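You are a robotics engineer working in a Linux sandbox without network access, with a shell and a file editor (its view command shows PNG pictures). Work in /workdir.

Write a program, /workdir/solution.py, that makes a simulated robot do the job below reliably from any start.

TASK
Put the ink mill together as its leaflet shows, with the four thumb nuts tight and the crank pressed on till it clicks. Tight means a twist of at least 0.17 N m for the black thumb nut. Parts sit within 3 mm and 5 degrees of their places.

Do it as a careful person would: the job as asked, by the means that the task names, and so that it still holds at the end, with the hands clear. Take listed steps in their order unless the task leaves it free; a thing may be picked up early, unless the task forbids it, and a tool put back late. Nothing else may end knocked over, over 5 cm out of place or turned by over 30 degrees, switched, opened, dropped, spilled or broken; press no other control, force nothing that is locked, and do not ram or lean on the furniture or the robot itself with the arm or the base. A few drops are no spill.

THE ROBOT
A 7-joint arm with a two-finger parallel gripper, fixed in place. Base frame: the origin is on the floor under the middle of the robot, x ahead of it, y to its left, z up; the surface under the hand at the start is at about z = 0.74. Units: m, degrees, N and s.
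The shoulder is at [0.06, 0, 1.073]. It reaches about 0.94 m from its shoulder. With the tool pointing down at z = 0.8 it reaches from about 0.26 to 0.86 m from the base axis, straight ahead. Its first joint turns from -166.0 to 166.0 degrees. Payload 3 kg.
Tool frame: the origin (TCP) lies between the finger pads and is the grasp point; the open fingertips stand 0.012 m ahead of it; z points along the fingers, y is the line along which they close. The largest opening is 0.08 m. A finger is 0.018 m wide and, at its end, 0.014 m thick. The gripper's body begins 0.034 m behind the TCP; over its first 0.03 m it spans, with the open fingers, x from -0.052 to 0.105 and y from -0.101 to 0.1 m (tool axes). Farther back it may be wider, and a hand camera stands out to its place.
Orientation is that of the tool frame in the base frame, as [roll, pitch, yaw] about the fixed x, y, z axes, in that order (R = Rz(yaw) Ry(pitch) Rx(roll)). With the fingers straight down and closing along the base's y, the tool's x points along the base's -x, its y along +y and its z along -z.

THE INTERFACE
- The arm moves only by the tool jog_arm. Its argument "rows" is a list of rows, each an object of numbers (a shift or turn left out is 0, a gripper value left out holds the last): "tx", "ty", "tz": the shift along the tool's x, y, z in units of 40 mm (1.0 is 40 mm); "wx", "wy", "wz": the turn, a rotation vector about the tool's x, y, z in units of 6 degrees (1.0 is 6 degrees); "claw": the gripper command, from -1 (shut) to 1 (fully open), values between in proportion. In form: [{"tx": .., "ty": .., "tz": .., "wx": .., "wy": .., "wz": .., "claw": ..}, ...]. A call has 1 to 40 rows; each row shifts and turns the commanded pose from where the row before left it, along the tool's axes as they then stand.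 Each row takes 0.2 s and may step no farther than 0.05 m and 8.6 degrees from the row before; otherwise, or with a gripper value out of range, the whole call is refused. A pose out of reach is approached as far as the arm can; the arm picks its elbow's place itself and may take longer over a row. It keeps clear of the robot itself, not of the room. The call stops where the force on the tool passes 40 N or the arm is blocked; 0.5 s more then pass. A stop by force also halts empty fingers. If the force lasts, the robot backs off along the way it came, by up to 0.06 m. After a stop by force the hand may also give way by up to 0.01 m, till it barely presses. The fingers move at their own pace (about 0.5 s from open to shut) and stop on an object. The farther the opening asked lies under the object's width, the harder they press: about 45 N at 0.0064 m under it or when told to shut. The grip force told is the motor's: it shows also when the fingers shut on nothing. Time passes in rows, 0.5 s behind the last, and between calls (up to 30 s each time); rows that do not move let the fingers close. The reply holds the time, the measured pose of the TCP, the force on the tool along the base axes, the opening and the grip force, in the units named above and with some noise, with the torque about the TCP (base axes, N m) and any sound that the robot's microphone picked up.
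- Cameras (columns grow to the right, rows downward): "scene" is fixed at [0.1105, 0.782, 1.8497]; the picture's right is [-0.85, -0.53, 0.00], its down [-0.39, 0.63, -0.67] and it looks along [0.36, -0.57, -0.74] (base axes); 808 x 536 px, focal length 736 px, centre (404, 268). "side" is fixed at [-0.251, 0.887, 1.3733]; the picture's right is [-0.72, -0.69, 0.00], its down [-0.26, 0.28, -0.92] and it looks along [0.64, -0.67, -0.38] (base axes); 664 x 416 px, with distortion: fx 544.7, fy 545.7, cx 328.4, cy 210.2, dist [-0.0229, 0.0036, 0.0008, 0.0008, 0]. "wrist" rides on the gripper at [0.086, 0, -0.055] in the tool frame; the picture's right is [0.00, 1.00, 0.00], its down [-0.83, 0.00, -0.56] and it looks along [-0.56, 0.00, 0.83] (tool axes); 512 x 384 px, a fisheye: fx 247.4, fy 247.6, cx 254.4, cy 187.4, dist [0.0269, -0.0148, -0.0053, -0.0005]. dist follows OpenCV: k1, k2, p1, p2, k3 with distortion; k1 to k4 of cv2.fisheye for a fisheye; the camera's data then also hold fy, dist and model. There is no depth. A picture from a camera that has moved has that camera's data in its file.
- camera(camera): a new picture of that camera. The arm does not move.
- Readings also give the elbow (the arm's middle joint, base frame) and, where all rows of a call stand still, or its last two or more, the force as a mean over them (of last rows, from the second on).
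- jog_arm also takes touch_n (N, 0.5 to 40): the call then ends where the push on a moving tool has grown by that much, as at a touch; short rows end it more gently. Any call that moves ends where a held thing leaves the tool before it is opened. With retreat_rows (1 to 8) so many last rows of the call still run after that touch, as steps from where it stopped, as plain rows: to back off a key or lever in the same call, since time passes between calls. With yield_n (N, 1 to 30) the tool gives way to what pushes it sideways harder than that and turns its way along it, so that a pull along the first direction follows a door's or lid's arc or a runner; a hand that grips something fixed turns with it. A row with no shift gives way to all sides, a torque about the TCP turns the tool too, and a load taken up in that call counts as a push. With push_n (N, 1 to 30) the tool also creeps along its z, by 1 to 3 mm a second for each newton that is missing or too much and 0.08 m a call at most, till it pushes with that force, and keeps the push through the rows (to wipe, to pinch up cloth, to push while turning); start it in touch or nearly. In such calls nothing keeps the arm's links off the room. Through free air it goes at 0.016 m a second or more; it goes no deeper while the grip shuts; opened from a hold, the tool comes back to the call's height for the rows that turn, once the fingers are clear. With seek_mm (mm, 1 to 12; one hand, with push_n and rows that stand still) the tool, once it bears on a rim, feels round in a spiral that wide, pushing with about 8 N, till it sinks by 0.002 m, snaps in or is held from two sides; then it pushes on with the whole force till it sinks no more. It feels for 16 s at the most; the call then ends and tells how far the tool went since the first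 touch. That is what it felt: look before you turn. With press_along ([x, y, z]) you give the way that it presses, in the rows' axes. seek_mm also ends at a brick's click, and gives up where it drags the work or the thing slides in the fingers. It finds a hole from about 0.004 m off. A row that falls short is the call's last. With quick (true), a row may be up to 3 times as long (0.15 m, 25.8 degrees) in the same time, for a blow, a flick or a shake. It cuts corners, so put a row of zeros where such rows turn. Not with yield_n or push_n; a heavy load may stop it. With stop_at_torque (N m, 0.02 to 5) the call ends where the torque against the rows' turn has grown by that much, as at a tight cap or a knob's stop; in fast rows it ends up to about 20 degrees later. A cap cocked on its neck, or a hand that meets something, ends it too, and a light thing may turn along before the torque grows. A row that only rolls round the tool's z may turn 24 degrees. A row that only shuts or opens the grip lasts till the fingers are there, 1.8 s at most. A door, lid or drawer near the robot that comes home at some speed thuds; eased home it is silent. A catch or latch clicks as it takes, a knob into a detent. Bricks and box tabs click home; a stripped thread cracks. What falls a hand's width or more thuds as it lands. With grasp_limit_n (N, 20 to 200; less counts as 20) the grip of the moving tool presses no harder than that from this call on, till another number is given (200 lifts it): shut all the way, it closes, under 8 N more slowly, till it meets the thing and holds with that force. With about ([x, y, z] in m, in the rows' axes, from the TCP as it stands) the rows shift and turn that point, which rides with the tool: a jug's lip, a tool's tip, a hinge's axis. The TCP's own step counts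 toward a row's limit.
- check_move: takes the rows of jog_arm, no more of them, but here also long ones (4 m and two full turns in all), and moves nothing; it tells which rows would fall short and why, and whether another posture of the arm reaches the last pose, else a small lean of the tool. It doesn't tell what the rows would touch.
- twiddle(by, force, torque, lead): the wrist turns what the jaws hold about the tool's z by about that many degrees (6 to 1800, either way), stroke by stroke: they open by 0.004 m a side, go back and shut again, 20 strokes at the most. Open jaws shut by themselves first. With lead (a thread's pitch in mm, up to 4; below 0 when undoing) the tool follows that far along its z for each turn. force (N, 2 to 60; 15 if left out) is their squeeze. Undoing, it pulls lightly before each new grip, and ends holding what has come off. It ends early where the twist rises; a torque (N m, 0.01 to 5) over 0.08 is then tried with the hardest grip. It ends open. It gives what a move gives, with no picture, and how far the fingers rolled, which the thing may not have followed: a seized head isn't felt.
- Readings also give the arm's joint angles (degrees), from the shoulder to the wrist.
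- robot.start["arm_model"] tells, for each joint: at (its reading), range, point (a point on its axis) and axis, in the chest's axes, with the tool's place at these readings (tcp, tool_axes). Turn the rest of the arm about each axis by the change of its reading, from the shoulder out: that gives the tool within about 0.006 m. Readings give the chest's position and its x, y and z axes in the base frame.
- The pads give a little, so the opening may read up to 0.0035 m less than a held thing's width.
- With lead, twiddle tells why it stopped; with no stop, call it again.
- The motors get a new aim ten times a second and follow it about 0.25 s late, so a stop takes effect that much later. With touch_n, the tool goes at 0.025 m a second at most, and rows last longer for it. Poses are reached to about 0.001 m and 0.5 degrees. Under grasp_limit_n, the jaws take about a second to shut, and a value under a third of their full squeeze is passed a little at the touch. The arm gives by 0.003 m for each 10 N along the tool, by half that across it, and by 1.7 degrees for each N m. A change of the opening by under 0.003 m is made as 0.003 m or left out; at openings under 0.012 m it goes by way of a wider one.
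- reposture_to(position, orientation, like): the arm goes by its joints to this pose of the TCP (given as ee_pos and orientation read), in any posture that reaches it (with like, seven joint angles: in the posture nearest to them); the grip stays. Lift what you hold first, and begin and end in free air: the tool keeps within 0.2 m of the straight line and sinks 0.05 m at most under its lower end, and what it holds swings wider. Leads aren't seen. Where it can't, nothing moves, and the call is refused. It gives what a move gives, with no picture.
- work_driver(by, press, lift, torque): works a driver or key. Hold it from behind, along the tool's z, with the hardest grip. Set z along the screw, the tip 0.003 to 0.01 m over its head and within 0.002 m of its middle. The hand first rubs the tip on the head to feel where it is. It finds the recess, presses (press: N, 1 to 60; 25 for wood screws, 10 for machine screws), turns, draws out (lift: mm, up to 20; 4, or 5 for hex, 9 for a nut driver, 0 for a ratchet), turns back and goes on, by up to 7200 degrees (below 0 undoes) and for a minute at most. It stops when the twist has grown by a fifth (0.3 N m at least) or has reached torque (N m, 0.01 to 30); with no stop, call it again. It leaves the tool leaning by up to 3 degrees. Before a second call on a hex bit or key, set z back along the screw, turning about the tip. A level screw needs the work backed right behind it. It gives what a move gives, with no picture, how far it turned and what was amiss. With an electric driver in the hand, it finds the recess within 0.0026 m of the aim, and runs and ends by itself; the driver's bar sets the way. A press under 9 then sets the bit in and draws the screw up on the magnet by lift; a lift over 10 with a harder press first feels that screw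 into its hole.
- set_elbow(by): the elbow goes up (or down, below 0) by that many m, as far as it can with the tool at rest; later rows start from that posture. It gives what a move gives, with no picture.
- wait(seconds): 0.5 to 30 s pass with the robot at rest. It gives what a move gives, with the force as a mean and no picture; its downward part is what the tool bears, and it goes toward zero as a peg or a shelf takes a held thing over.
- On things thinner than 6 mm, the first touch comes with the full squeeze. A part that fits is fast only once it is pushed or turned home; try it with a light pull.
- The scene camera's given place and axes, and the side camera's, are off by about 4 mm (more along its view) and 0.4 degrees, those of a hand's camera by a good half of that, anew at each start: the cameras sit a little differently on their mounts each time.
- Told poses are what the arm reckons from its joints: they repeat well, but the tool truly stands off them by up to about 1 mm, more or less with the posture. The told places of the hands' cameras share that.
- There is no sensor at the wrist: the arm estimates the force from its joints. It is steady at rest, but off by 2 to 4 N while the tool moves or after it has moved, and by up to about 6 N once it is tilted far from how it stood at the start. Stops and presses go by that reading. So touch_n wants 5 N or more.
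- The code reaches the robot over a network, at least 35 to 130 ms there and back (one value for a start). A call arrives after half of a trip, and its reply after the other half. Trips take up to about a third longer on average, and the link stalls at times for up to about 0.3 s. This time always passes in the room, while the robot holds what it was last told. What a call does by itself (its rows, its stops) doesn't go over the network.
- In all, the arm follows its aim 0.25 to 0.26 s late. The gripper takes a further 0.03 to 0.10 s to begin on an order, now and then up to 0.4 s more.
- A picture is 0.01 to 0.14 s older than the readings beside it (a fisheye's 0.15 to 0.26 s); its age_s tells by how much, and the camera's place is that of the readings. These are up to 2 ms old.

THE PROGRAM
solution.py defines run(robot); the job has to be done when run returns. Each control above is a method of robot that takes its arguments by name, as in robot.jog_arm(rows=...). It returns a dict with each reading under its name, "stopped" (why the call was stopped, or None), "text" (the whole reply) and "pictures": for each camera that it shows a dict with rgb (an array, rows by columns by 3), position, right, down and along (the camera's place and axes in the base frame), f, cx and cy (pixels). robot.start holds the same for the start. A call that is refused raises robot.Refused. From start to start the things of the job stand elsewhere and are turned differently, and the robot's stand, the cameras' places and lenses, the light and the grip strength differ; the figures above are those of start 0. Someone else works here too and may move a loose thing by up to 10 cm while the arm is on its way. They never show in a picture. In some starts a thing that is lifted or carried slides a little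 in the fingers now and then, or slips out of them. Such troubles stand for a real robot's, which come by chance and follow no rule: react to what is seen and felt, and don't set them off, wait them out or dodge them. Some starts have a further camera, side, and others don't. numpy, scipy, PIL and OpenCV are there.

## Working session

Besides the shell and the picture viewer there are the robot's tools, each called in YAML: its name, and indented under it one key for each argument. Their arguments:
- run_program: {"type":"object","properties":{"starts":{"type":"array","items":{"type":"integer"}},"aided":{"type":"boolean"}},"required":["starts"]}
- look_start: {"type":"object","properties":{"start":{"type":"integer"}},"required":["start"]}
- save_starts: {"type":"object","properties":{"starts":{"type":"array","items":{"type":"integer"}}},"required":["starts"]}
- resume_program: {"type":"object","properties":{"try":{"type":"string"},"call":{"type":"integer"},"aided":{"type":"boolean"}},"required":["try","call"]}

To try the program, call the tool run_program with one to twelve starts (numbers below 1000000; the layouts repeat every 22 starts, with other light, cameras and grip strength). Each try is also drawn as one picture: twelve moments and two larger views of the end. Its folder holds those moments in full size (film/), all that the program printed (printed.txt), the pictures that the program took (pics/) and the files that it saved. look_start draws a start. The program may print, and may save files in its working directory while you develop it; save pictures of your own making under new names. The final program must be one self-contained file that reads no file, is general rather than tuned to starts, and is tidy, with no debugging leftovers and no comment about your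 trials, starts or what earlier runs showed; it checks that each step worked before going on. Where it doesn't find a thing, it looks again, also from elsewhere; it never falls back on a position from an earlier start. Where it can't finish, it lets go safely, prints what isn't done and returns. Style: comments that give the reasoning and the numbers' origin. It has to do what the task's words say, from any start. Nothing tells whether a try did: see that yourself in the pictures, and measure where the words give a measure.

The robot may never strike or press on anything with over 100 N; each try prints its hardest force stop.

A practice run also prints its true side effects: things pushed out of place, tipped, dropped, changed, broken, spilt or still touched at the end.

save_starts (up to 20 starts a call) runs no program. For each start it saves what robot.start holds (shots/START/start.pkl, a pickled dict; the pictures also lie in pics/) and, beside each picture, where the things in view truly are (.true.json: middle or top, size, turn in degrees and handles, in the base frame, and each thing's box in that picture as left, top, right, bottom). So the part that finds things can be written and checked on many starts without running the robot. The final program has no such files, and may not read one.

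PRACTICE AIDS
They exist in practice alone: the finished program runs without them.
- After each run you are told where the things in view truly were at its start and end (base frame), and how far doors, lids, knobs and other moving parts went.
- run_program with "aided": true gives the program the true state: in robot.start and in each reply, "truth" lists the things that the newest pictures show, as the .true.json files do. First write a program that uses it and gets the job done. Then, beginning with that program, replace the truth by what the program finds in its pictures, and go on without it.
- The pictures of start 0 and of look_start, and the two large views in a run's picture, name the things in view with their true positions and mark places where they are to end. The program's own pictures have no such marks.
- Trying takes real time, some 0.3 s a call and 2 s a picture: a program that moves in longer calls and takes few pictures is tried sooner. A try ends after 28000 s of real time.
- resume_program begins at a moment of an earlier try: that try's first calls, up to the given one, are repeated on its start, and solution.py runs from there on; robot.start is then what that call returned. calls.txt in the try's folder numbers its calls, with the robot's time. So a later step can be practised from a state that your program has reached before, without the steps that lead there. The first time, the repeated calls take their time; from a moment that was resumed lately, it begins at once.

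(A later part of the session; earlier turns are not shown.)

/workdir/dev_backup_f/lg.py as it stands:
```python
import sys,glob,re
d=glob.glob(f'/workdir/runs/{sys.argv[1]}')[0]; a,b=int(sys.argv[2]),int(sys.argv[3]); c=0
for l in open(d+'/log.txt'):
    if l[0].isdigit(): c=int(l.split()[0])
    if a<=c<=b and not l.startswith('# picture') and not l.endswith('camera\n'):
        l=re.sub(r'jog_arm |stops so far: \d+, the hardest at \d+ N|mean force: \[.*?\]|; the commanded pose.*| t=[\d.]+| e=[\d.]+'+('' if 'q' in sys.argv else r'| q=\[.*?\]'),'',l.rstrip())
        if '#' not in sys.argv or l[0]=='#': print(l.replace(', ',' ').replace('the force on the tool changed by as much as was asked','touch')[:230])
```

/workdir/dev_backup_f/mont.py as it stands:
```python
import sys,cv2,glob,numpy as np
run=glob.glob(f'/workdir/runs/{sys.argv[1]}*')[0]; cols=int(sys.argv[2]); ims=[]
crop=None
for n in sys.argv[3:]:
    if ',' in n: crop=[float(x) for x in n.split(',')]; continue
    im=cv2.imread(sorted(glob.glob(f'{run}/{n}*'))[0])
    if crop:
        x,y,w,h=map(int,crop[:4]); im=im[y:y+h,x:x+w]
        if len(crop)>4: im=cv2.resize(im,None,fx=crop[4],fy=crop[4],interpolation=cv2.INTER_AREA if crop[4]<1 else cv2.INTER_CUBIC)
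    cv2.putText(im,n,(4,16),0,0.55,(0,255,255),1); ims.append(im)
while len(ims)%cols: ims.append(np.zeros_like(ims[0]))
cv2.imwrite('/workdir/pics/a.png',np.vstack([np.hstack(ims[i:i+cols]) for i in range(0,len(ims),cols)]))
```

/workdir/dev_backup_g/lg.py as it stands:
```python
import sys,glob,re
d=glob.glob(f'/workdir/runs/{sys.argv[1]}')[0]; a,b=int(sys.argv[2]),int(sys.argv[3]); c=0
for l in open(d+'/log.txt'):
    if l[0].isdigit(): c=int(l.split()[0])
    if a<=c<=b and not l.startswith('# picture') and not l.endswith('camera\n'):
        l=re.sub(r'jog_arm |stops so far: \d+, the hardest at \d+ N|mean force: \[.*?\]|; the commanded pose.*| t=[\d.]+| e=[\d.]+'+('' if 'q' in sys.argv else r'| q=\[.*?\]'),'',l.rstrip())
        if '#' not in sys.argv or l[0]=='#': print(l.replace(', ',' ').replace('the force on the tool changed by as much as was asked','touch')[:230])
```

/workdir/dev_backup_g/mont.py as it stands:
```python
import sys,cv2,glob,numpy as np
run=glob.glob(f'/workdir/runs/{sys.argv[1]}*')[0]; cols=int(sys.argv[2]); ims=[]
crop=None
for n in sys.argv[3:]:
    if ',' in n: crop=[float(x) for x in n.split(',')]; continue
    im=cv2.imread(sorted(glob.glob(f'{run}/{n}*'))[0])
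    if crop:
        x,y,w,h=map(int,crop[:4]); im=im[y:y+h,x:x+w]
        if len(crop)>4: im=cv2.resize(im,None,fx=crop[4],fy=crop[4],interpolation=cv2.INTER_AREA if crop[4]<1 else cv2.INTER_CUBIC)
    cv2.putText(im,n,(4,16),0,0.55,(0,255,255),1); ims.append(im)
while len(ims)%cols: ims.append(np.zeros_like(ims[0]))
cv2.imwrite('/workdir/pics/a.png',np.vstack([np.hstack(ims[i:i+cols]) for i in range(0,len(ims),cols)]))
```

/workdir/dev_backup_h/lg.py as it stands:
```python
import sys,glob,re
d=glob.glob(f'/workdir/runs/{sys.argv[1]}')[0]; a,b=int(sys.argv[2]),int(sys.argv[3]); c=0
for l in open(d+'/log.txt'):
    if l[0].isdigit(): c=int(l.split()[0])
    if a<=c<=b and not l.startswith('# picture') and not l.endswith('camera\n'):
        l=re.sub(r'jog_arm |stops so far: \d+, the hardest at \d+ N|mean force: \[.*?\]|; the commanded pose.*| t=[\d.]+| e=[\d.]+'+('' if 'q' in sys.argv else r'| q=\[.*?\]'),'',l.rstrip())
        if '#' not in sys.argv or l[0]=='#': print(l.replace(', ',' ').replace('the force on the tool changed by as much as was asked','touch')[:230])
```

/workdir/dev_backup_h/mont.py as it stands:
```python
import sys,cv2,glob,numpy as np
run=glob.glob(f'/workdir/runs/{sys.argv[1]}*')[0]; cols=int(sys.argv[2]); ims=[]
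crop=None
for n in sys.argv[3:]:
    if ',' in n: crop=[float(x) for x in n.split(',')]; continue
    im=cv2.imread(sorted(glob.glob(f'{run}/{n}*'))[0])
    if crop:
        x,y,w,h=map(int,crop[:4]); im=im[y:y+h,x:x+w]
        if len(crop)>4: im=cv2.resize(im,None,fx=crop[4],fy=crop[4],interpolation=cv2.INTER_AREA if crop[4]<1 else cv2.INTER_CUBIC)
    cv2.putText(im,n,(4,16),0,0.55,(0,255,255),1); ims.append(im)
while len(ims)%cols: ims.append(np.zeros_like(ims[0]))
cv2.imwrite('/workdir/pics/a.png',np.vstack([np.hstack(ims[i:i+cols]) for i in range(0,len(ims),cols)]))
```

```bash
cd /workdir/dev; wc -l p*.py; cat p6_job.py
```

```text
   420 p1_geom.py
   170 p2_shapes.py
   550 p3_find.py
   188 p4_arm.py
   460 p5_plan.py
   605 p6_job.py
   338 p6_old.py
  2731 total


# ---------------------------------------------------------------- the job

OVERHEAD = 0.32  # over the table: the hand is clear of the leaflet, the tallest thing
ROUND = (-90, 0, 90, 180)  # spins of the hand that take its camera round a place
TRIES = 16  # for one seat; standing a fallen part up may take several
SEATED = 2.3 * MM  # the 3 mm that the task allows, less what a picture is good to
TIGHT = 0.17  # N m, by the task
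PRESS = 30  # N: the most that a push fit takes, by the task
LEAD, THREAD = 1.0 * MM, 6 * 360  # the studs are M6: a nut sinks 1 mm a turn, and has 6 mm to go

# More spreads for `fit`.
AS_TAKEN = (1.5 * MM, 0.5 * MM, 1 * MM, 0.005, 0.005, 0.01)  # in the tool's axes
SLID = (5 * MM, 0.5 * MM, 5 * MM, 0.015, 0.2, 0.02)  # the pads fix all but three freedoms
NEARLY_THERE = (2 * MM, 2 * MM, 1.5 * MM, 0.003, 0.003, 0.005)  # the arm's own errors
IN_SEAT = (1 * MM, 1 * MM, 3 * MM, 0.03, 0.03, 0.03)  # in the mill's axes
ON_AXLE = (1.5 * MM, 3 * MM, 1.5 * MM, 0.03, 0.3, 0.03)


class Trouble(Exception):
    """A step didn't work."""


class Job:
    """The robot at work, with what it knows of its camera, of the bench and of what it holds."""

    def __init__(self, robot):
        self.robot, self.arm = robot, Arm(robot)
        self.camera = inv(self.arm.T) @ View(robot.start["pictures"]["wrist"]).told
        self.mount, self.tint, self.bench = pose(), None, None
        self.hold = None  # the plan by which a part is held
        self.hold_width, self.as_taken = 0.0, None  # the jaws' width then, and its pose in them
        self.hold_mark = 1.0  # how well the last look at it bore out its pose

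    # ------------------------------------------------------------ looking and going

    def view(self, picture):
        """A picture of the hand's camera, with the tool's pose and the hand in its way."""
        view = View(picture, self.mount, self.tint)
        view.tool = view.told @ inv(self.camera)
        view.cover = [(hand_shape(round(self.arm.width, 3), False), view.tool)]
        return view

    def picture(self, camera="wrist"):
        return self.robot.camera(camera=camera)["pictures"][camera]

    def look(self):
        return self.view(self.picture())

    def look_from(self, stops):
        """Views from those of the poses that the empty hand can get to."""
        views = []
        for T in stops:
            with contextlib.suppress(Trouble):
                self.go(T, WIDEST)
                views.append(self.look())
        return views

    def go(self, T, opening=None):
        """Takes the hand to T, over and round everything on the table.

        It goes slowly, by feel, where something unknown may stand or has just stopped it,
        and with a part that may sit otherwise in the jaws than is thought.
        """
        arm, bench = self.arm, self.bench
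        for stops in range(2):
            if not alike(arm.T, T, *NEARBY):
                arm.raise_elbow()
            width = max(arm.width, opening or 0)
            if (poses := bench.route(arm.T, T, width, self.hold)) is None:
                raise Trouble("there is no free way for the hand")
            wary = (stops or bench.is_far(T) or bench.hits(T, width) > 5
                    or self.hold and (self.hold_mark < 0.65 or self.hold.part.jams))
            arrived = arm.follow(poses, opening, **(WARY if wary else {}))
            self.check_grip()
            if arrived or alike(arm.T, T, 5 * MM, 3):
                return
            if "left the tool" not in arm.text:
                arm.untangle()
        if self.hold:
            self.hold.part.jams += 1
            self.check_hold(self.look())
        raise Trouble("the arm was stopped on its way")

    # ------------------------------------------------------------ finding the parts

    def overviews(self):
        """Pictures of the whole table: those of the start, then new ones."""
        yield View(self.robot.start["pictures"]["scene"])
        yield self.view(self.robot.start["pictures"]["wrist"])
        for bearing in (0, -30, 30, -55, 55):
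            self.arm.swing(0.45, bearing, OVERHEAD, **WARY)
            yield self.look()
            yield View(self.picture("scene"))

    def locate(self):
        """Finds the frame and the leaflet, calibrates the hand's camera and finds the parts."""
        for view in self.overviews():
            for _, _, frame in detect([FRAME], [view], [])[:1]:
                self.arm.swing(*polar(frame @ DOWN)[:2], OVERHEAD)
                if pictures := self.circle():
                    wide = self.look_from(self.bench.overlooks(0))
                    self.tint = np.median([table_tint(v) for v in wide], axis=0)
                    views, bench = [self.view(p) for p in pictures] + wide, self.bench
                    bench.edges = table_edges(views, self.tint, bench.frame.T, bench.cover())
                    note("edges", [apply(inv(self.bench.frame.T), e[:3, 3])[:2] for e in self.bench.edges])  #DEV
                    self.take_stock(views)
                    return bench.carve(View(self.robot.start["pictures"]["scene"]))
        raise Trouble("the frame and its leaflet aren't to be seen")

    def circle(self):
        """Pictures from four sides of the frame under the hand, if they show it and its leaflet."""
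        for mark, _, frame in detect([FRAME], [self.look()], [])[:1]:
            note("from above", mark, polar(frame @ DOWN)[:2], polar(self.arm.T)[:2])  #DEV
            pictures = []
            for spin in ROUND:
                self.arm.swing(*polar(frame @ DOWN)[:2], 0.15, spin)  # 5 cm clear of the studs
                pictures.append(self.picture())
            hands = [self.view(p).cover for p in pictures]
            # From afar the frame looks much the same when it is turned end for end.
            turned = about(apply(frame, FRAME.middle), turn(EZ, 180)) @ frame
            mount, frame, support = max((calibrate(pictures, T, hands) for T in (frame, turned)),
                                        key=lambda found: found[2])
            note("calibrated", numbers(mount), support)  #DEV
            if support > 0.45:  # many of the frame's edges are green on green and can't be seen
                self.mount = mount
                leaflet, support = find_leaflet([self.view(p) for p in pictures], frame)
                note("leaflet", support, (inv(frame) @ leaflet)[:2, 3])  #DEV
                if support > 0.6:
                    self.bench = Bench(frame, leaflet)
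                    return pictures
        return []

    def take_stock(self, views, fallen=False, on_mill=None):
        """Strikes out loose parts that are gone from their places and looks for those that lack.

        The kind `on_mill` is sought on top of the mill as well.
        """
        bench = self.bench
        for part in bench.loose():
            cover = bench.cover(part)
            sights = {v: part.kind.likeness(v, part.T, cover) for v in views
                      if np.linalg.norm(v.eye - part.T[:3, 3]) < 0.35}
            shares = {v: share for v, (share, seen) in sights.items() if seen > 0.6}
            # A long part that has been pushed along itself still shows in half of its old place.
            if (max(shares.values(), default=1) < 0.7
                    and examine(part.kind, list(shares), part.T, cover)[1] < FAINT):
                note("gone", part.kind.name, part.mark, list(shares.values()), apply(inv(bench.frame.T), part.T[:3, 3]))  #DEV
                bench.parts.remove(part)
        sure = [p for p in bench.parts if p.known or p.mark > SURE]
        lacking = [kind for kind, n in WANTED.items() if sum(p.kind is kind for p in sure) < n]
        cover = [(p.kind.shape, p.T) for p in sure]
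        finds = detect(lacking, views, cover, fallen)
        if on_mill in lacking and views:
            finds += detect_on_mill(on_mill, views, bench.frame.T, cover)
        for mark, kind, T in finds:
            note("found", kind.name, mark, apply(inv(bench.frame.T), T[:3, 3]), kind.tilt(T))  #DEV
            rivals = [p for p in bench.loose() if overlap(kind, T, p.kind.shape, p.T)]
            if bench.inside_edges(apply(T, kind.middle)) < 0.025:
                continue  # the table's bright edge looks like a bar
            if mark > max([SURE if bench.is_far(T) else LIKELY] + [p.mark for p in rivals]):
                # From above both sides of the guard look alike; only one has the gears' recess.
                known = mark > SURE and not fallen and kind is not GUARD
                bench.parts = [p for p in bench.parts if p not in rivals]
                bench.parts.append(Part(kind, T, mark, known))
        for view in views:
            bench.carve(view)

    def study(self, part):
        """Settles the doubt about a find by close views; a false one is struck out."""
        views, cover = self.look_from(self.bench.viewpoints(part)), self.bench.cover(part)
        before = part.mark
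        part.T, part.mark = identify(part.kind, views, part.T, cover)
        for k, view in enumerate(views): sketch(f"study{k}", view, [(part.kind.shape, part.T)], cover)  #DEV
        note("studied", part.kind.name, part.mark, part.kind.tilt(part.T), part.T[2, :3])  #DEV
        part.studied, part.known = True, part.mark > 0.9 * SURE or before > SURE
        if part.mark < LIKELY:
            self.bench.parts.remove(part)

    def find(self, kind, number):
        """Sees to it that so many loose parts of a kind are known, if they can be found.

        It looks all over the table and the mill before it makes do with a doubtful one.
        """
        bench = self.bench

        def lacking():
            return max(0, number - len(bench.loose(kind, known=True)))

        for stops, on_mill in ((None, None), (bench.overlooks(0), None),
                               (bench.above(bench.frame.T, ROUND), kind),
                               (bench.overlooks(180), None), (bench.overlooks(90), None)):
            if stops and lacking():
                self.take_stock(self.look_from(stops), True, on_mill)
            for part in [p for p in bench.loose(kind, known=False) if not p.studied][:3]:
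                if lacking():
                    self.study(part)
        for part in bench.loose(kind, known=False)[:lacking()]:
            part.known = True

    def miss(self, part, why):
        """Gives up what was known of a part's place and looks for it anew, first under the hand."""
        note("MISS", why)  #DEV
        self.hold = None
        self.bench.parts.remove(part)
        number = len(self.bench.loose(part.kind, known=True)) + 1
        self.take_stock(self.look_from(self.bench.above(self.arm.T, [0])), fallen=True)
        self.find(part.kind, number)
        raise Trouble(why)

    # ------------------------------------------------------------ taking a part

    def choose(self, seat):
        """A plan for the part that goes into the seat most easily, or for one that hems it in."""
        bench, kind = self.bench, seat.kind
        self.find(kind, 1)
        left = WANTED[kind] - sum(p.kind is kind and p.fitted for p in bench.parts)
        parts = bench.loose(kind, known=True)[:left]
        if not parts:
            raise Trouble("none is to be seen")
        # One that has fallen against the mill would be in the others' way.
        plan = bench.plan([p for p in parts if bench.on_mill(p)], seat) or bench.plan(parts, seat)
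        if plan and not plan.part.surveyed and (
                plan.cost > AWKWARD or plan.part.failed or bench.hits(plan.grip, plan.opening)):
            # What stands close by looks larger than it is, till it has been seen from all sides.
            plan.part.surveyed = True
            note("survey", plan.cost, bench.hits(plan.grip, plan.opening))  #DEV
            self.take_stock(self.look_from(bench.above(plan.part.T, ROUND)))
            return self.choose(seat)
        if plan := plan or bench.make_way(parts[0], seat):
            return plan
        self.miss(parts[0], "the hand can't get at it")  # a new look may show it otherwise

    def approach(self, seat, plan):
        """Hovers over the part and looks, till the planned grip is right under the hand."""
        part, studied = plan.part, False
        for _ in range(5):
            hover = raised(plan.grip, HOVER)
            self.go(hover, plan.opening)
            view, cover = self.look(), self.bench.cover(part)
            T, mark = examine(part.kind, [view], part.T, cover, WIDE)
            # Parallel edges can catch a fit, so it also starts a little nearer and farther.
            ahead = 2.5 * MM * unit((T[:3, 3] - view.eye) * (1, 1, 0))
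            T, mark = max((examine(part.kind, [view], pose(k * ahead) @ T, cover, (3, 2, 2))
                           for k in (0, -1, 1)), key=lambda found: found[1])
            note("close look", part.kind.name, mark, numbers(inv(part.T) @ T))  #DEV
            sketch("near", view, [(part.kind.shape, T)], cover)  #DEV
            if mark < FAINT:
                self.miss(part, "it isn't where it was")
            # Every second grip that fails puts in doubt how the part lies.
            clear = studied or mark > 0.9 * SURE and len(part.failed) % 2 == 0
            if mark > LIKELY:
                part.T, part.mark = T, mark
            if not clear:
                self.study(part)
                studied = True
            self.take_stock([view])
            plan = part in self.bench.parts and self.bench.plan([part], seat, near=plan.grip)
            if not plan:
                raise Trouble("the hand can't get at it")
            if clear and alike(raised(plan.grip, HOVER), hover, 0.013, 12):  # one step of lean
                return plan
        raise Trouble("it can't be made out")

    def seize(self, plan):
        """Goes down from above a grip and shuts the jaws on the part."""
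        arm = self.arm
        note("take", plan.cost, plan.rest is None, plan.width, plan.opening, polar(plan.grip), "skew", gap(plan.grip @ plan.in_hand, plan.part.T)[1], plan.in_hand[:3, 3] / MM)  #DEV
        arm.move(raised(plan.grip, HOVER - 0.01), opening=plan.opening)
        blocked = not arm.feel(plan.grip, 0.005) and arm.T[2, 3] > plan.grip[2, 3] + 3 * MM
        if not blocked:
            arm.grip(0)
        note("gripped", arm.width, numbers(inv(plan.grip) @ arm.T))  #DEV
        # The pads give by up to 3.5 mm; a skewed part keeps the jaws a little wider.
        widest = max(plan.width + 3 * MM, plan.opening - 6 * MM)
        if blocked or not max(plan.width - 4 * MM, MM) < arm.width < widest:
            arm.grip(plan.opening)
            arm.move(raised(plan.grip, HOVER))
            raise Trouble("the fingers don't get hold of it")
        in_hand = inv(arm.T) @ plan.grip @ plan.in_hand
        in_hand[1, 3] = plan.in_hand[1, 3]  # the jaws have centred it
< truncated lines 292-329 >
...re freedom always fits a little better. But after a jam a slide is to be expected.
            note("or slid", mark, other, numbers(inv(view.tool) @ slid @ inv(self.hold.in_hand)), "SLID" * bool(other > max(mark + (0.04 if part.jams else 0.12), 0.5)))  #DEV
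            if other > max(mark + (0.04 if part.jams else 0.12), 0.5):
                mark, T = other, slid
        note("in hand", self.arm.width, mark, numbers(inv(view.tool) @ T @ inv(self.hold.in_hand)))  #DEV
        part.T, self.hold.in_hand, self.hold_mark = T, inv(view.tool) @ T, mark
        sketch("held", view, [(part.kind.shape, T)], cover)  #DEV
        return mark > 0.5

    # ------------------------------------------------------------ putting it down

    def let_go(self, opening):
        """Opens and backs out along the fingers, since these may reach in under the part."""
        self.hold.part.T, self.hold = self.arm.T @ self.hold.in_hand, None
        self.arm.grip(opening)
        self.arm.move(self.arm.T @ shift(z=-0.045), 0.01)

    def put_down(self, plan):
        """Sets the held part on the table as planned, by feel."""
        part, arm = plan.part, self.arm
        self.go(raised(plan.goal @ inv(self.hold.in_hand), 0.03))
        self.check_hold(self.look())
        T = plan.goal @ inv(self.hold.in_hand)
        spare = apply(T, hand_shape(plan.opening).corners)[:, 2].min() - TABLE_Z
        arm.feel(raised(T, -min(spare, 0.004)), 0.003)
        self.check_grip()
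        self.let_go(plan.opening)
        part.T, part.jams, part.failed, part.surveyed = plan.rest, 0, [], False
        self.study(part)
        part.detours += part.kind.tilt(part.T) < 20

    def frame_in(self, view):
        """The frame's pose as this picture has it, which takes in the arm's own errors here."""
        bench = self.bench
        T, support = fit(FRAME.shape, [view], bench.frame.T, NEARLY_THERE, NARROW,
                         bench.cover(bench.frame), pose(view.tool[:3, 3]))
        note("frame", support, numbers(inv(bench.frame.T) @ T))  #DEV
        return T if support > 0.4 else bench.frame.T

    def line_up(self, seat, goal):
        """Brings the held part before its seat. Gives the seat's pose as it is seen from there."""
        bench, place = self.bench, goal
        before = seat.before(bench.frame.T, seat.entry + LINE_UP)
        for _ in range(3):
            self.go(before @ place @ inv(self.hold.in_hand))
            view = self.look()
            clear = self.check_hold(view)
            place = self.frame_in(view) @ inv(bench.frame.T) @ goal
            if clear and alike(before @ place @ inv(self.hold.in_hand), self.arm.T, 3 * MM, 2):
                break
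            if not (clear and bench.direct(seat, [self.hold])):
                self.hold.part.jams += 1
                raise Trouble("it has slid in the fingers")
        return place

    def ease_in(self, seat, place):
        """Moves the held part into its seat by feel. Tells whether it went as far as it should."""
        arm, frame = self.arm, self.bench.frame.T
        way, home = frame[:3, :3] @ seat.way, place @ inv(self.hold.in_hand)

        def left():
            return way @ (home - arm.T)[:3, 3] / MM - seat.short

        # It stops just outside the fit to take out the arm's lag, then aims a little beyond home.
        # If it bears on a rim, it feels round for the opening.
        mouth, arm.clicks = seat.before(frame, seat.entry + 2.5) @ home, 0
        if arm.feel(mouth) or left() < seat.entry - seat.short + 4.5:
            arm.settle(mouth)
            arm.feel(seat.before(frame, seat.short or -2) @ home, 0.003)
            note("felt", left(), numbers(inv(home) @ arm.T), arm.force)  #DEV
            self.check_grip()
            if left() > max(2, seat.proud + 1):
                arm.press(way, PRESS if seat.kind is CRANK else 8, seek_mm=3)
                note("sought", left(), numbers(inv(home) @ arm.T), arm.force)  #DEV
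        self.check_grip()
        # A part that is in its narrow fit can't be far aside, and it sinks the last bit by itself.
        aside = np.linalg.norm(cross(way, (home - arm.T)[:3, 3]))
        return left() < max(seat.proud + 2, 3.5) and aside < 6 * MM

    def is_fast(self, seat):
        """Tries the held part with a light pull of 8 N, twice the force reading's error."""
        start = self.arm.T
        free = self.arm.feel(seat.before(self.bench.frame.T, 5) @ start, MM, 8)
        self.arm.move(start, 0.002)
        self.check_grip()
        note("pulled", free)  #DEV
        return not free

    def click(self, seat):
        """Presses the crank home. Tells whether it was heard to click, or else bears a pull."""
        for reach in (3, 2, 2):
            if not self.arm.clicks:
                self.arm.press(self.bench.frame.T[:3, :3] @ seat.way, PRESS, seek_mm=reach)
                self.check_grip()
        return self.arm.clicks > 0 or self.is_fast(seat)

    def screw(self, seat, place):
        """Runs the nut that is held on its stud down, stroke by stroke. Tells whether it holds."""
        arm, nut = self.arm, self.hold.part
        # The hand may be 3 mm off the stud, and a finger that brushed the nut would turn it back.
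        opening = self.hold.width + 2 * 7 * MM

        def over(spin, left):
            """The tool over the nut while that has so many degrees left to go."""
            # The fingertips end at the head's lower rim, so that they sweep well over the bar.
            T = raised(place, NUT_BOSS * MM + FINGERTIP + max(left, 0) / 360 * LEAD)
            return from_polar((*polar(T @ DOWN)[:3], 0, 0, spin))

        def free(spin):
            return self.bench.room(over(spin, 0), opening, nut) > 1.5 * MM

        def regrip(width):
            """Goes back for a new stroke, following the thread to half a stroke ahead."""
            start, stopped = over(first, left - (first - last) / 2), arm.stopped
            arm.grip(opening)
            if stopped:  # the hand may have been drawn aside, and it has to turn round the nut
                arm.move(pose(start[:3, 3], arm.T[:3, :3]), 0.005)
            arm.roll(polar(arm.T)[5] - first)
            arm.move(start, 0.005)
            arm.grip(width)
            if arm.width < self.hold_width - 1.5 * MM:
                self.miss(nut, "it fell off its stud")

        def mean_twist(width):
            """Each move leaves the reading off by some 0.1 N m, so it is the mean of many."""
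            regrip(width)
            twists, centre = [], arm.T[:3, 3]
            for _ in range(20):
                arm.roll(min(5, (first - last) / 20))
                twists.append(arm.twist)
                if np.linalg.norm(arm.T[:3, 3] - centre) > 5 * MM:
                    note("DRAWN ASIDE")  #DEV
                    return np.nan  # a finger has caught on something: this isn't the nut's twist
            note("twists", width, np.mean(twists[4:]), np.array(twists).round(2))  #DEV
            return np.mean(twists[4:])  # the first steps only wind up the pads and the arm

        # A stroke is as long as the hand has room between the mill, the leaflet and the other nuts.
        first = max(itertools.takewhile(free, range(0, 171, 10)), default=30)
        last = min(itertools.takewhile(free, range(0, -91, -10)), default=-30)
        # The thread is started before the nut is let go. It may sit off the tool's axis till then.
        stroke = np.arange(7, max(polar(arm.T)[5] - last, 10), 7)
        arm.follow([about(place[:3, 3], turn(EZ, -a)) @ arm.T for a in stroke])
        left = THREAD - stroke[-1]
        while left > 0:
            regrip(self.hold_width - 2 * MM)  # about 20 N
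            arm.roll(min(first - last, left), 20 if left > 0.15 * THREAD else 8)  # slowly at last
            left -= first - last
        # With the hardest grip the pads slip well over the twist that is asked for, and before the
        # thread strips. The same stroke with open jaws tells what the reading is without a load.
        for _ in range(12):
            idle = mean_twist(opening)
            if mean_twist(0) - idle > TIGHT:
                return True
        print("A thumb nut may not be tight.")
        return self.is_fast(seat)

    def fasten(self, seat, place):
        """Screws or clicks the held part home, if it needs that. Tells whether it worked."""
        if seat.kind is NUT:
            return self.screw(seat, place)
        return seat.kind is not CRANK or self.click(seat)

    def seated(self, part, seat, goal, views):
        """How much of the part these views show in or over its seat, and how far it stands out."""
        bench, frame = self.bench, self.bench.frame.T
        for view in views:  # the part is judged against the frame in the same picture
            view.T = frame @ inv(self.frame_in(view)) @ view.T
        # The crank swings down on its axle once it is let go.
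        spread, swings = (ON_AXLE, range(-90, 91, 30)) if part.kind is CRANK else (IN_SEAT, [None])
        axes, found = pose(goal[:3, 3], frame[:3, :3]), []
        for mm, swing in itertools.product(np.arange(0, seat.entry + 4, 4), swings):
            T = seat.before(frame, mm) @ (goal if swing is None else axes @ turn(EY, swing))
            T, support = fit(part.kind.shape, views, T, spread, NARROW, bench.cover(part), axes)
            out = (frame[:3, :3] @ seat.way) @ (goal - T)[:3, 3]
            found.append((support - 0.1 * (out > SEATED), out, T))
        support, out, part.T = max(found, key=lambda f: f[0])
        note("seated", support, out / MM, part.kind.likeness(views[0], part.T, bench.cover(part)), numbers(inv(goal) @ part.T), "PROUD" * bool(out > SEATED))  #DEV
        sketch("in", views[0], [(part.kind.shape, part.T)], bench.cover(part))  #DEV
        return support, out

    def inspect(self, part, seat, goal):
        """Whether the part is seen to sit right down. A doubt is settled from two more sides."""
        support, out = self.seated(part, seat, goal, [self.look()])
        if support < 0.6 or out > SEATED:
            if views := self.look_from(self.bench.viewpoints(part)):
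                support, out = self.seated(part, seat, goal, views)
        return support > 0.5 and out < SEATED

    def put_in(self, seat, goal):
        """Puts the held part into its seat and checks it. One that sits badly is taken again."""
        part, arm, frame = self.hold.part, self.arm, self.bench.frame.T
        place = self.line_up(seat, goal)
        home = self.ease_in(seat, place) and self.fasten(seat, place)
        while home:
            opening = self.hold.width + 2 * RELEASE
            again = dataclasses.replace(self.hold, grip=arm.T, opening=opening)
            self.let_go(opening)
            if part.kind is CRANK:
                self.robot.wait(seconds=5)  # till it has stopped swinging
            part.faults += not (good := self.inspect(part, seat, goal))
            if good or part.faults > 3:
                if not good:
                    print(f"The {part.kind.name} feels home but doesn't look it.")
                part.fitted = True
                part.T = part.T if part.kind is CRANK else goal
                return
            self.go(raised(again.grip, HOVER), opening)
            self.seize(dataclasses.replace(again, in_hand=inv(again.grip) @ part.T))
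            home = seat.proud > 0 and self.is_fast(seat) and self.fasten(seat, place)
        arm.move(seat.before(frame, seat.entry + 8) @ arm.T, 0.004)
        part.jams += 1
        raise Trouble("it doesn't go in")

    def fell_in(self, seat):
        """Whether a part that slipped has dropped right into the seat, and needs nothing more."""
        bench = self.bench
        for part, goal in itertools.product(bench.loose(seat.kind), seat.poses(bench.frame.T)):
            if not seat.proud and overlap(seat.kind, part.T, seat.kind.shape, goal, 0.4):
                if self.inspect(part, seat, goal):
                    part.T, part.fitted = goal, True
                return part.fitted
        return False

    def fill(self, seat):
        """Gets a part into the seat, by way of a better place on the table where that is needed."""
        bench, why, idle = self.bench, "it took too many tries", 0
        for _ in range(TRIES):
            plan = None
            try:
                if not self.hold:
                    if self.fell_in(seat):
                        return
                    plan = self.choose(seat)
                    plan = self.approach(seat, plan)
                    self.seize(plan)
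                    self.arm.move(raised(self.arm.T, 0.04), 0.012)
                    self.check_hold(self.look())
                part = self.hold.part
                if part.kind is seat.kind and part.jams < 2 and (
                        direct := bench.direct(seat, [self.hold])):
                    return self.put_in(seat, direct.goal)
                self.set_aside(seat)
            except (Trouble, self.robot.Refused) as trouble:
                note("TROUBLE", trouble)  #DEV
                why = trouble
                if plan and not self.hold:
                    plan.part.failed.append(plan.grip)
                idle += not (plan or self.hold)  # there wasn't even a plan to try
                if idle > 3:
                    break
        raise Trouble(f"{seat.kind.name}: {why}")

    def set_aside(self, seat):
        """Puts the held part on a free spot, or else back where it was taken from."""
        back = self.hold.goal if self.hold.rest is not None else self.hold.grip @ self.hold.in_hand
        self.put_down(self.bench.aside(seat, [self.hold])
                      or dataclasses.replace(self.hold, goal=back, rest=back))

    def withdraw(self, seat):
        """Puts down what is still held and takes the hand well clear of the mill."""
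        with contextlib.suppress(Trouble, self.robot.Refused):
            if self.hold:
                self.set_aside(seat)
        with contextlib.suppress(Trouble, self.robot.Refused):
            if self.hold:  # it is lowered where it is, till it bears on something
                self.arm.feel(raised(self.arm.T, TABLE_Z + 0.015 - self.arm.T[2, 3]))
                self.let_go(self.hold.opening)
            if self.bench:
                self.go(from_polar((0.45, polar(self.arm.T)[1], TABLE_Z + 0.28, 0, 0, 0)), WIDEST)


def run(robot):
    robot = Logged(robot)  #DEV
    job, steps = Job(robot), leaflet_steps()
    if experiment(job, steps):  #DEV
        return  #DEV
    try:
        if not restore(job, steps):  #DEV
            job.locate()  #UNDENT
        while steps:
            store(job, 19 - len(steps))  #DEV
            job.fill(steps[0])
            steps.pop(0)
    except (Trouble, robot.Refused) as trouble:
        print(f"Stopped ({trouble}). Not fitted:", ", ".join(seat.kind.name for seat in steps))
    job.withdraw(steps[0] if steps else None)
```

```bash
cd /workdir/dev; sed -n 288,332p p6_job.py; cat p4_arm.py
```

```text
        if self.hold and self.arm.width < max(self.hold_width - 6 * MM, 0.4 * self.hold_width):
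            self.miss(self.hold.part, "it slipped out of the fingers")

    def check_hold(self, view):
        """Measures how the part sits in the jaws, where it may slide. Tells if that is clear."""
        self.check_grip()
        part, cover = self.hold.part, self.bench.cover(self.hold.part)

        def tried(in_hand, spread, reaches):
            T, support = fit(part.kind.shape, [view], view.tool @ in_hand,
                             spread, reaches, cover, view.tool)
            # Colours count for little here: the part is in the hand's shadow.
            support *= min(1, 0.7 + 0.4 * part.kind.likeness(view, T, cover)[0])
            # A fit that lies in one of the pads, or not between them, has caught the wrong edges.
            outside = not on_pads(part.kind, inv(view.tool) @ T, 0, 1)
            aside = abs((inv(view.tool) @ T @ inv(self.as_taken))[1, 3])
            return support - 0.1 * max(0, aside / MM - 1.5) - 0.3 * outside, T

        mark, T = tried(self.hold.in_hand, AS_TAKEN, (4, 3, 2))
        if mark < 0.85:  # starts are spread over the pads, a fit's reach apart
            slides = [shift(x * MM, 0, z * MM) @ turn(EY, a) @ self.as_taken
                      for x in (0, -7, 7) for z in (0, 6, 12) for a in (0, -15, 15)]
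            slides += [shift(z=z * MM) @ turn(EX, a) @ self.as_taken  # it hasn't come quite square
                       for z in (0, 6, 12) for a in (-4, 4)]
            if part.kind is HOPPER:  # its round rim can also roll between the pads
                slides += [self.hold.in_hand @ turn(EZ, a) for a in range(-16, 17, 4)]
            # An end that is close to the camera moves by many pixels, hence the second reach.
            found = [tried(slide, SLID, reaches) for slide in (self.hold.in_hand, *slides)
                     for reaches in ((10, 6, 4, 3, 2), (24, 14, 8, 4, 2))]
            # Of fits that are about as good, the one that has slid least is the likeliest.
            other, slid = max(found, key=lambda f: f[0] - 0.004 / MM * np.linalg.norm(
                (inv(view.tool) @ f[1] @ inv(self.as_taken))[:3, 3]))
            # More freedom always fits a little better. But after a jam a slide is to be expected.
            note("or slid", mark, other, numbers(inv(view.tool) @ slid @ inv(self.hold.in_hand)), "SLID" * bool(other > max(mark + (0.04 if part.jams else 0.12), 0.5)))  #DEV
            if other > max(mark + (0.04 if part.jams else 0.12), 0.5):
                mark, T = other, slid
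        note("in hand", self.arm.width, mark, numbers(inv(view.tool) @ T @ inv(self.hold.in_hand)))  #DEV
        part.T, self.hold.in_hand, self.hold_mark = T, inv(view.tool) @ T, mark
        sketch("held", view, [(part.kind.shape, T)], cover)  #DEV
        return mark > 0.5

    # ------------------------------------------------------------ putting it down

    def let_go(self, opening):
        """Opens and backs out along the fingers, since these may reach in under the part."""


# ---------------------------------------------------------------- the arm

DOWN = pose(R=np.diag([-1.0, 1.0, -1.0]))  # fingers down, camera on the side of -x
FINGERTIP, WIDEST = 0.012, 0.08  # beyond the TCP, and the jaws' opening, by the task
FLANGE_TO_TCP, WRIST_OFFSET = 0.21, 0.088  # from the arm model's joint axes
UPPER_ARM, FOREARM = 0.3266, 0.3928  # shoulder to elbow to wrist
FOREARM_RADIUS = 0.075  # from the fixed cameras' pictures, with some air
LONGEST = 0.7145  # of the two together, with the elbow still bent the right way
TOUCH = 6  # N; the force reading is off by up to 4 N in motion
WARY = {"touch_n": 2 * TOUCH}  # on a long way it drifts by more


def posture(T):
    """The elbow and the wrist's centre, and the angles of joints 6 and 7, with the tool at T.

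    This is the posture of longest reach: elbow up, wrist on the shoulder's side.
    """
    axis = T[:3, 2]
    top = T[:3, 3] - FLANGE_TO_TCP * axis
    toward = unit(SHOULDER - top - ((SHOULDER - top) @ axis) * axis)
    wrist = top + WRIST_OFFSET * toward
    reach = np.linalg.norm(wrist - SHOULDER)
    out = (wrist - SHOULDER) / reach
    along = np.clip((UPPER_ARM ** 2 - FOREARM ** 2 + reach ** 2) / (2 * reach),  # law of cosines
                    -UPPER_ARM, UPPER_ARM)
    elbow = (SHOULDER + along * out
             + np.sqrt(UPPER_ARM ** 2 - along ** 2) * unit((axis @ out) * out - axis))
    forearm = unit(wrist - elbow)
    bend = np.degrees(np.arctan2(-forearm @ toward, forearm @ axis))
    roll = np.degrees(np.arctan2(-toward @ T[:3, 1], toward @ T[:3, 0]))
    return elbow, wrist, bend, (roll + 225) % 360 - 225


def polar(T):
    """A pose as distance and bearing from the shoulder, height, lean (two numbers) and spin.

    The spin is cut where the last joint can't go, so that going from one spin
    to another never takes that joint past its ends.
    """
    bearing = heading(T[:3, 3] - SHOULDER)
    R = (turn(EZ, -bearing) @ T)[:3, :3]
    lean = unit(np.cross(-EZ, R[:, 2])) * angle(-EZ, R[:, 2])
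    spin = heading(-(Rotation.from_rotvec(-lean, degrees=True).apply(R[:, 0])))
    return np.array([np.linalg.norm((T[:3, 3] - SHOULDER)[:2]), bearing, T[2, 3], *lean[:2],
                     (spin + 135) % 360 - 135])


def from_polar(x):
    lean = pose(R=Rotation.from_rotvec((x[3], x[4], 0), degrees=True).as_matrix())
    return (shift(*SHOULDER[:2], x[2]) @ turn(EZ, x[1]) @ shift(x[0]) @ lean
            @ turn(EZ, x[5]) @ DOWN)


def straight(A, B, step, degrees=7.0):
    """Poses on the straight way from A (left out) to B."""
    distance, turned = gap(A, B)
    n = max(1, int(np.ceil(max(distance / step, turned / degrees))))
    x = numbers(inv(A) @ B)
    return [A @ motion(x * k / n) for k in range(1, n + 1)]


def curved(*stops):
    """Poses on the way through polar stops, the first left out.

    Steps of 35 mm and 7.5 degrees stay within a row's limits of 50 mm and 8.6 degrees.
    """
    poses = []
    for x, y in zip(stops, stops[1:]):
        change = np.abs(y - x)
        far = np.linalg.norm([change[0], max(x[0], y[0]) * np.radians(change[1]), change[2]])
        turned = abs(y[1] + y[5] - x[1] - x[5]) + np.hypot(*change[3:5]) + 0.8 * change[1]
        n = int(np.ceil(max(far / 0.035, turned / 7.5) - 0.01))
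        poses += [from_polar(x + (y - x) * (k + 1) / n) for k in range(n)]
    return poses


def within_reach(T, slack=0):
    """Whether the arm gets there with room left in its elbow and its last two joints.

    The limits are the arm model's ranges less a margin. A slack of 1 loosens
    them a little, one of -1 tightens them.
    """
    _, wrist, bend, roll = posture(T)
    return (0.21 - 0.02 * slack < np.linalg.norm(wrist - SHOULDER) < LONGEST + 0.002 * slack
            and -5 < bend < 160 and abs(roll + 45) < 147 + 10 * slack)


def eased(x):
    """A polar pose, drawn in or stood up by as little as the arm needs to get there."""
    for share, pull in itertools.product((1, 0.8, 0.6, 0.4), np.arange(0, 0.05, 0.005)):
        y = x * (1, 1, 1, share, share, 1) - (pull, 0, 0, 0, 0, 0)
        if within_reach(from_polar(y)):
            return y
    return x


class Arm:
    """The robot's controls in terms of poses. `T` is the tool's measured pose."""

    def __init__(self, robot):
        self.robot, self.clicks = robot, 0
        self.read(robot.start)

    def read(self, reply):
        self.T = pose(reply["ee_pos"],
                      Rotation.from_euler("xyz", reply["orientation"], degrees=True).as_matrix())
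        self.force = np.array(reply["contact_force"])  #DEV
        self.twist = -np.array(reply["wrist_torque"]) @ self.T[:3, 2]  # against a clockwise roll
        self.width, self.elbow = reply["width"], reply["elbow"]
        self.stopped, self.text = reply["stopped"], reply["text"]
        self.clicks += "snap" in self.text or "click" in self.text

    def follow(self, poses, opening=None, **options):
        """Moves through the poses, one a row. Tells whether it came to the last.

        Rows are counted from the measured pose, so the arm's lag never adds up.
        Their units are 40 mm and 6 degrees, and a call takes 40 of them.
        """
        rows = []
        for before, after in zip([self.T, *poses], poses):
            x = numbers(inv(before) @ after)
            rows.append(dict(zip(("tx", "ty", "tz", "wx", "wy", "wz"),
                                 map(float, np.r_[x[:3] / 0.04, np.degrees(x[3:]) / 6]))))
        if opening is not None:
            rows[0]["claw"] = float(np.clip(opening / 0.04 - 1, -1, 1))
        for first in range(0, len(rows), 40):
            self.read(self.robot.jog_arm(rows=rows[first:first + 40], **options))
            if self.stopped or "out of reach" in self.text:
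                return False
        return True

    def move(self, T, step=0.02, **options):
        """Goes straight to T and rests a moment, so that a picture would be a fresh one."""
        return self.follow([*straight(self.T, T, step), T], **options)

    def swing(self, distance, bearing, height, spin=0, **options):
        """Takes the open hand, fingers down, to a polar pose: up first, or down last."""
        here, there = polar(self.T), np.array([distance, bearing, TABLE_Z + height, 0, 0, spin])
        lower = here if here[2] < there[2] else there
        corner = np.r_[lower[:2], max(here[2], there[2]), there[3:]]
        self.raise_elbow()
        self.follow([*curved(here, corner, there), from_polar(there)], WIDEST, **options)

    def feel(self, T, step=0.004, touch=TOUCH):
        """Goes straight to T unless it touches something. Tells whether the way was free."""
        return self.follow(straight(self.T, T, step), touch_n=touch)

    def settle(self, T, tolerance=0.5 * MM, degrees=0.4):
        """Nudges the tool to T. The joints stick and then jump by up to 1 mm, so nudges shrink."""
        for gain in (0.9, 0.7, 0.6, 0.5):
            if alike(self.T, T, tolerance, degrees):
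                return
            self.move(self.T @ motion(gain * numbers(inv(self.T) @ T)))

    def roll(self, degrees, step=20.0):
        """Turns the tool about its own axis, clockwise as seen from behind; a row may roll 24."""
        n = max(1, int(np.ceil(abs(degrees) / step)))
        self.read(self.robot.jog_arm(rows=[{"wz": float(degrees) / n / 6}] * n))

    def press(self, way, force, **options):
        """Pushes that way (base axes) for a second."""
        along = [float(a) for a in way @ self.T[:3, :3]]
        self.read(self.robot.jog_arm(rows=[{}] * 5, push_n=force, press_along=along, **options))

    def grip(self, opening):
        if not self.follow([self.T], opening=opening):  # a jolt halts the fingers
            self.follow([self.T], opening=opening)

    def raise_elbow(self):
        """Left to itself the elbow drifts sideways, till a joint of the shoulder is at its end."""
        if np.linalg.norm(self.elbow - posture(self.T)[0]) > 0.08:
            self.read(self.robot.set_elbow(by=0.3))
            note("elbow", np.linalg.norm(self.elbow - posture(self.T)[0]))  #DEV

    def untangle(self):
        """Takes a fresh posture with the elbow up, over all things, so that it meets nothing."""
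        _, bearing, _, *turned = polar(self.T)
        self.move(raised(self.T, 0.04))
        self.move(from_polar((0.55, bearing, TABLE_Z + 0.38, *turned)), 0.03)
        T = from_polar((0.55, bearing, TABLE_Z + 0.38, 0, 0, 0))
        try:
            self.read(self.robot.reposture_to(
                position=T[:3, 3].tolist(), like=[float(bearing), 0, 0, 105, 0, 70, -45],
                orientation=Rotation.from_matrix(T[:3, :3]).as_euler("xyz", degrees=True).tolist()))
        except self.robot.Refused:
            self.raise_elbow()
```

```bash
cd /workdir/dev; python lg.py 041_start142 797 840 '#' | cut -c1-260 | head -90; python mont.py 041_start142 2 s816in s820in
```

```text
# frame 0.789 [-0.1 0.5 -0.2 | -0.0 0.1 0.2]
# seated 1 -0.751 (0.975 1) [0.6 -0.2 -0.8 | 0.0 -0.2 -0.2]
# ======== step 18 call 797 cpu 110
# close look crank 0.773 [0.0 1.3 0.3 | -0.9 0.0 -0.0]
# take 0.307 True 0.0178 0.032 [0.575 26.2 0.754 0 -0 166] skew 7.78e-16 [-17 0 7.5]
# gripped 0.0173 [0.3 -0.5 0.3 | 0.2 0.4 0.3]
# or slid 0.639 0.794 [0.7 -0.1 -2.4 | -1.8 2.0 1.1] SLID
# in hand 0.0173 0.794 [0.7 -0.1 -2.4 | -1.8 2.0 1.1]
# or slid 0.773 0.771 [0.4 0.2 -0.2 | 0.0 0.2 0.1]
# in hand 0.0173 0.773 [0.3 0.1 -0.1 | -0.0 0.0 0.0]
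# frame 0.769 [0.2 -0.1 0.2 | 0.0 0.0 -0.1]
# felt -0.74 [-0.7 -0.5 -0.2 | 0.1 0.4 0.3] [3.7 -2 0.2]
# frame 0.431 [-0.0 -0.1 1.2 | 0.1 0.0 0.1]
# seated 0.45 -1.46 (0.529 1) [-1.8 1.5 -0.5 | 1.3 90.1 -1.7]
# frame 0.675 [0.2 0.0 0.0 | 0.0 0.0 0.0]
# frame 0.554 [-0.0 -0.6 0.4 | 0.0 0.0 -0.0]
# seated 0.445 -0.983 (0.499 1) [-0.8 1.0 -0.7 | 0.9 60.0 -1.4]
# take 0 True 0.0178 0.0238 [0.674 44.1 0.807 1.44 -1.97 91.2] skew 4.01e-15 [-16.5 -0.0959 6.28]
# gripped 0.017 [0.1 -0.6 -0.4 | 0.4 0.2 -0.0]
# pulled True
# TROUBLE it doesn't go in
# MISS it slipped out of the fingers
# found crank 0.66 [-0.0195 -0.0676 0.00659] 0
# identify ((0 0) (0.0387 0))
# studied crank 0.0387 0 [1 1.49e-11 -1.8e-11]
```

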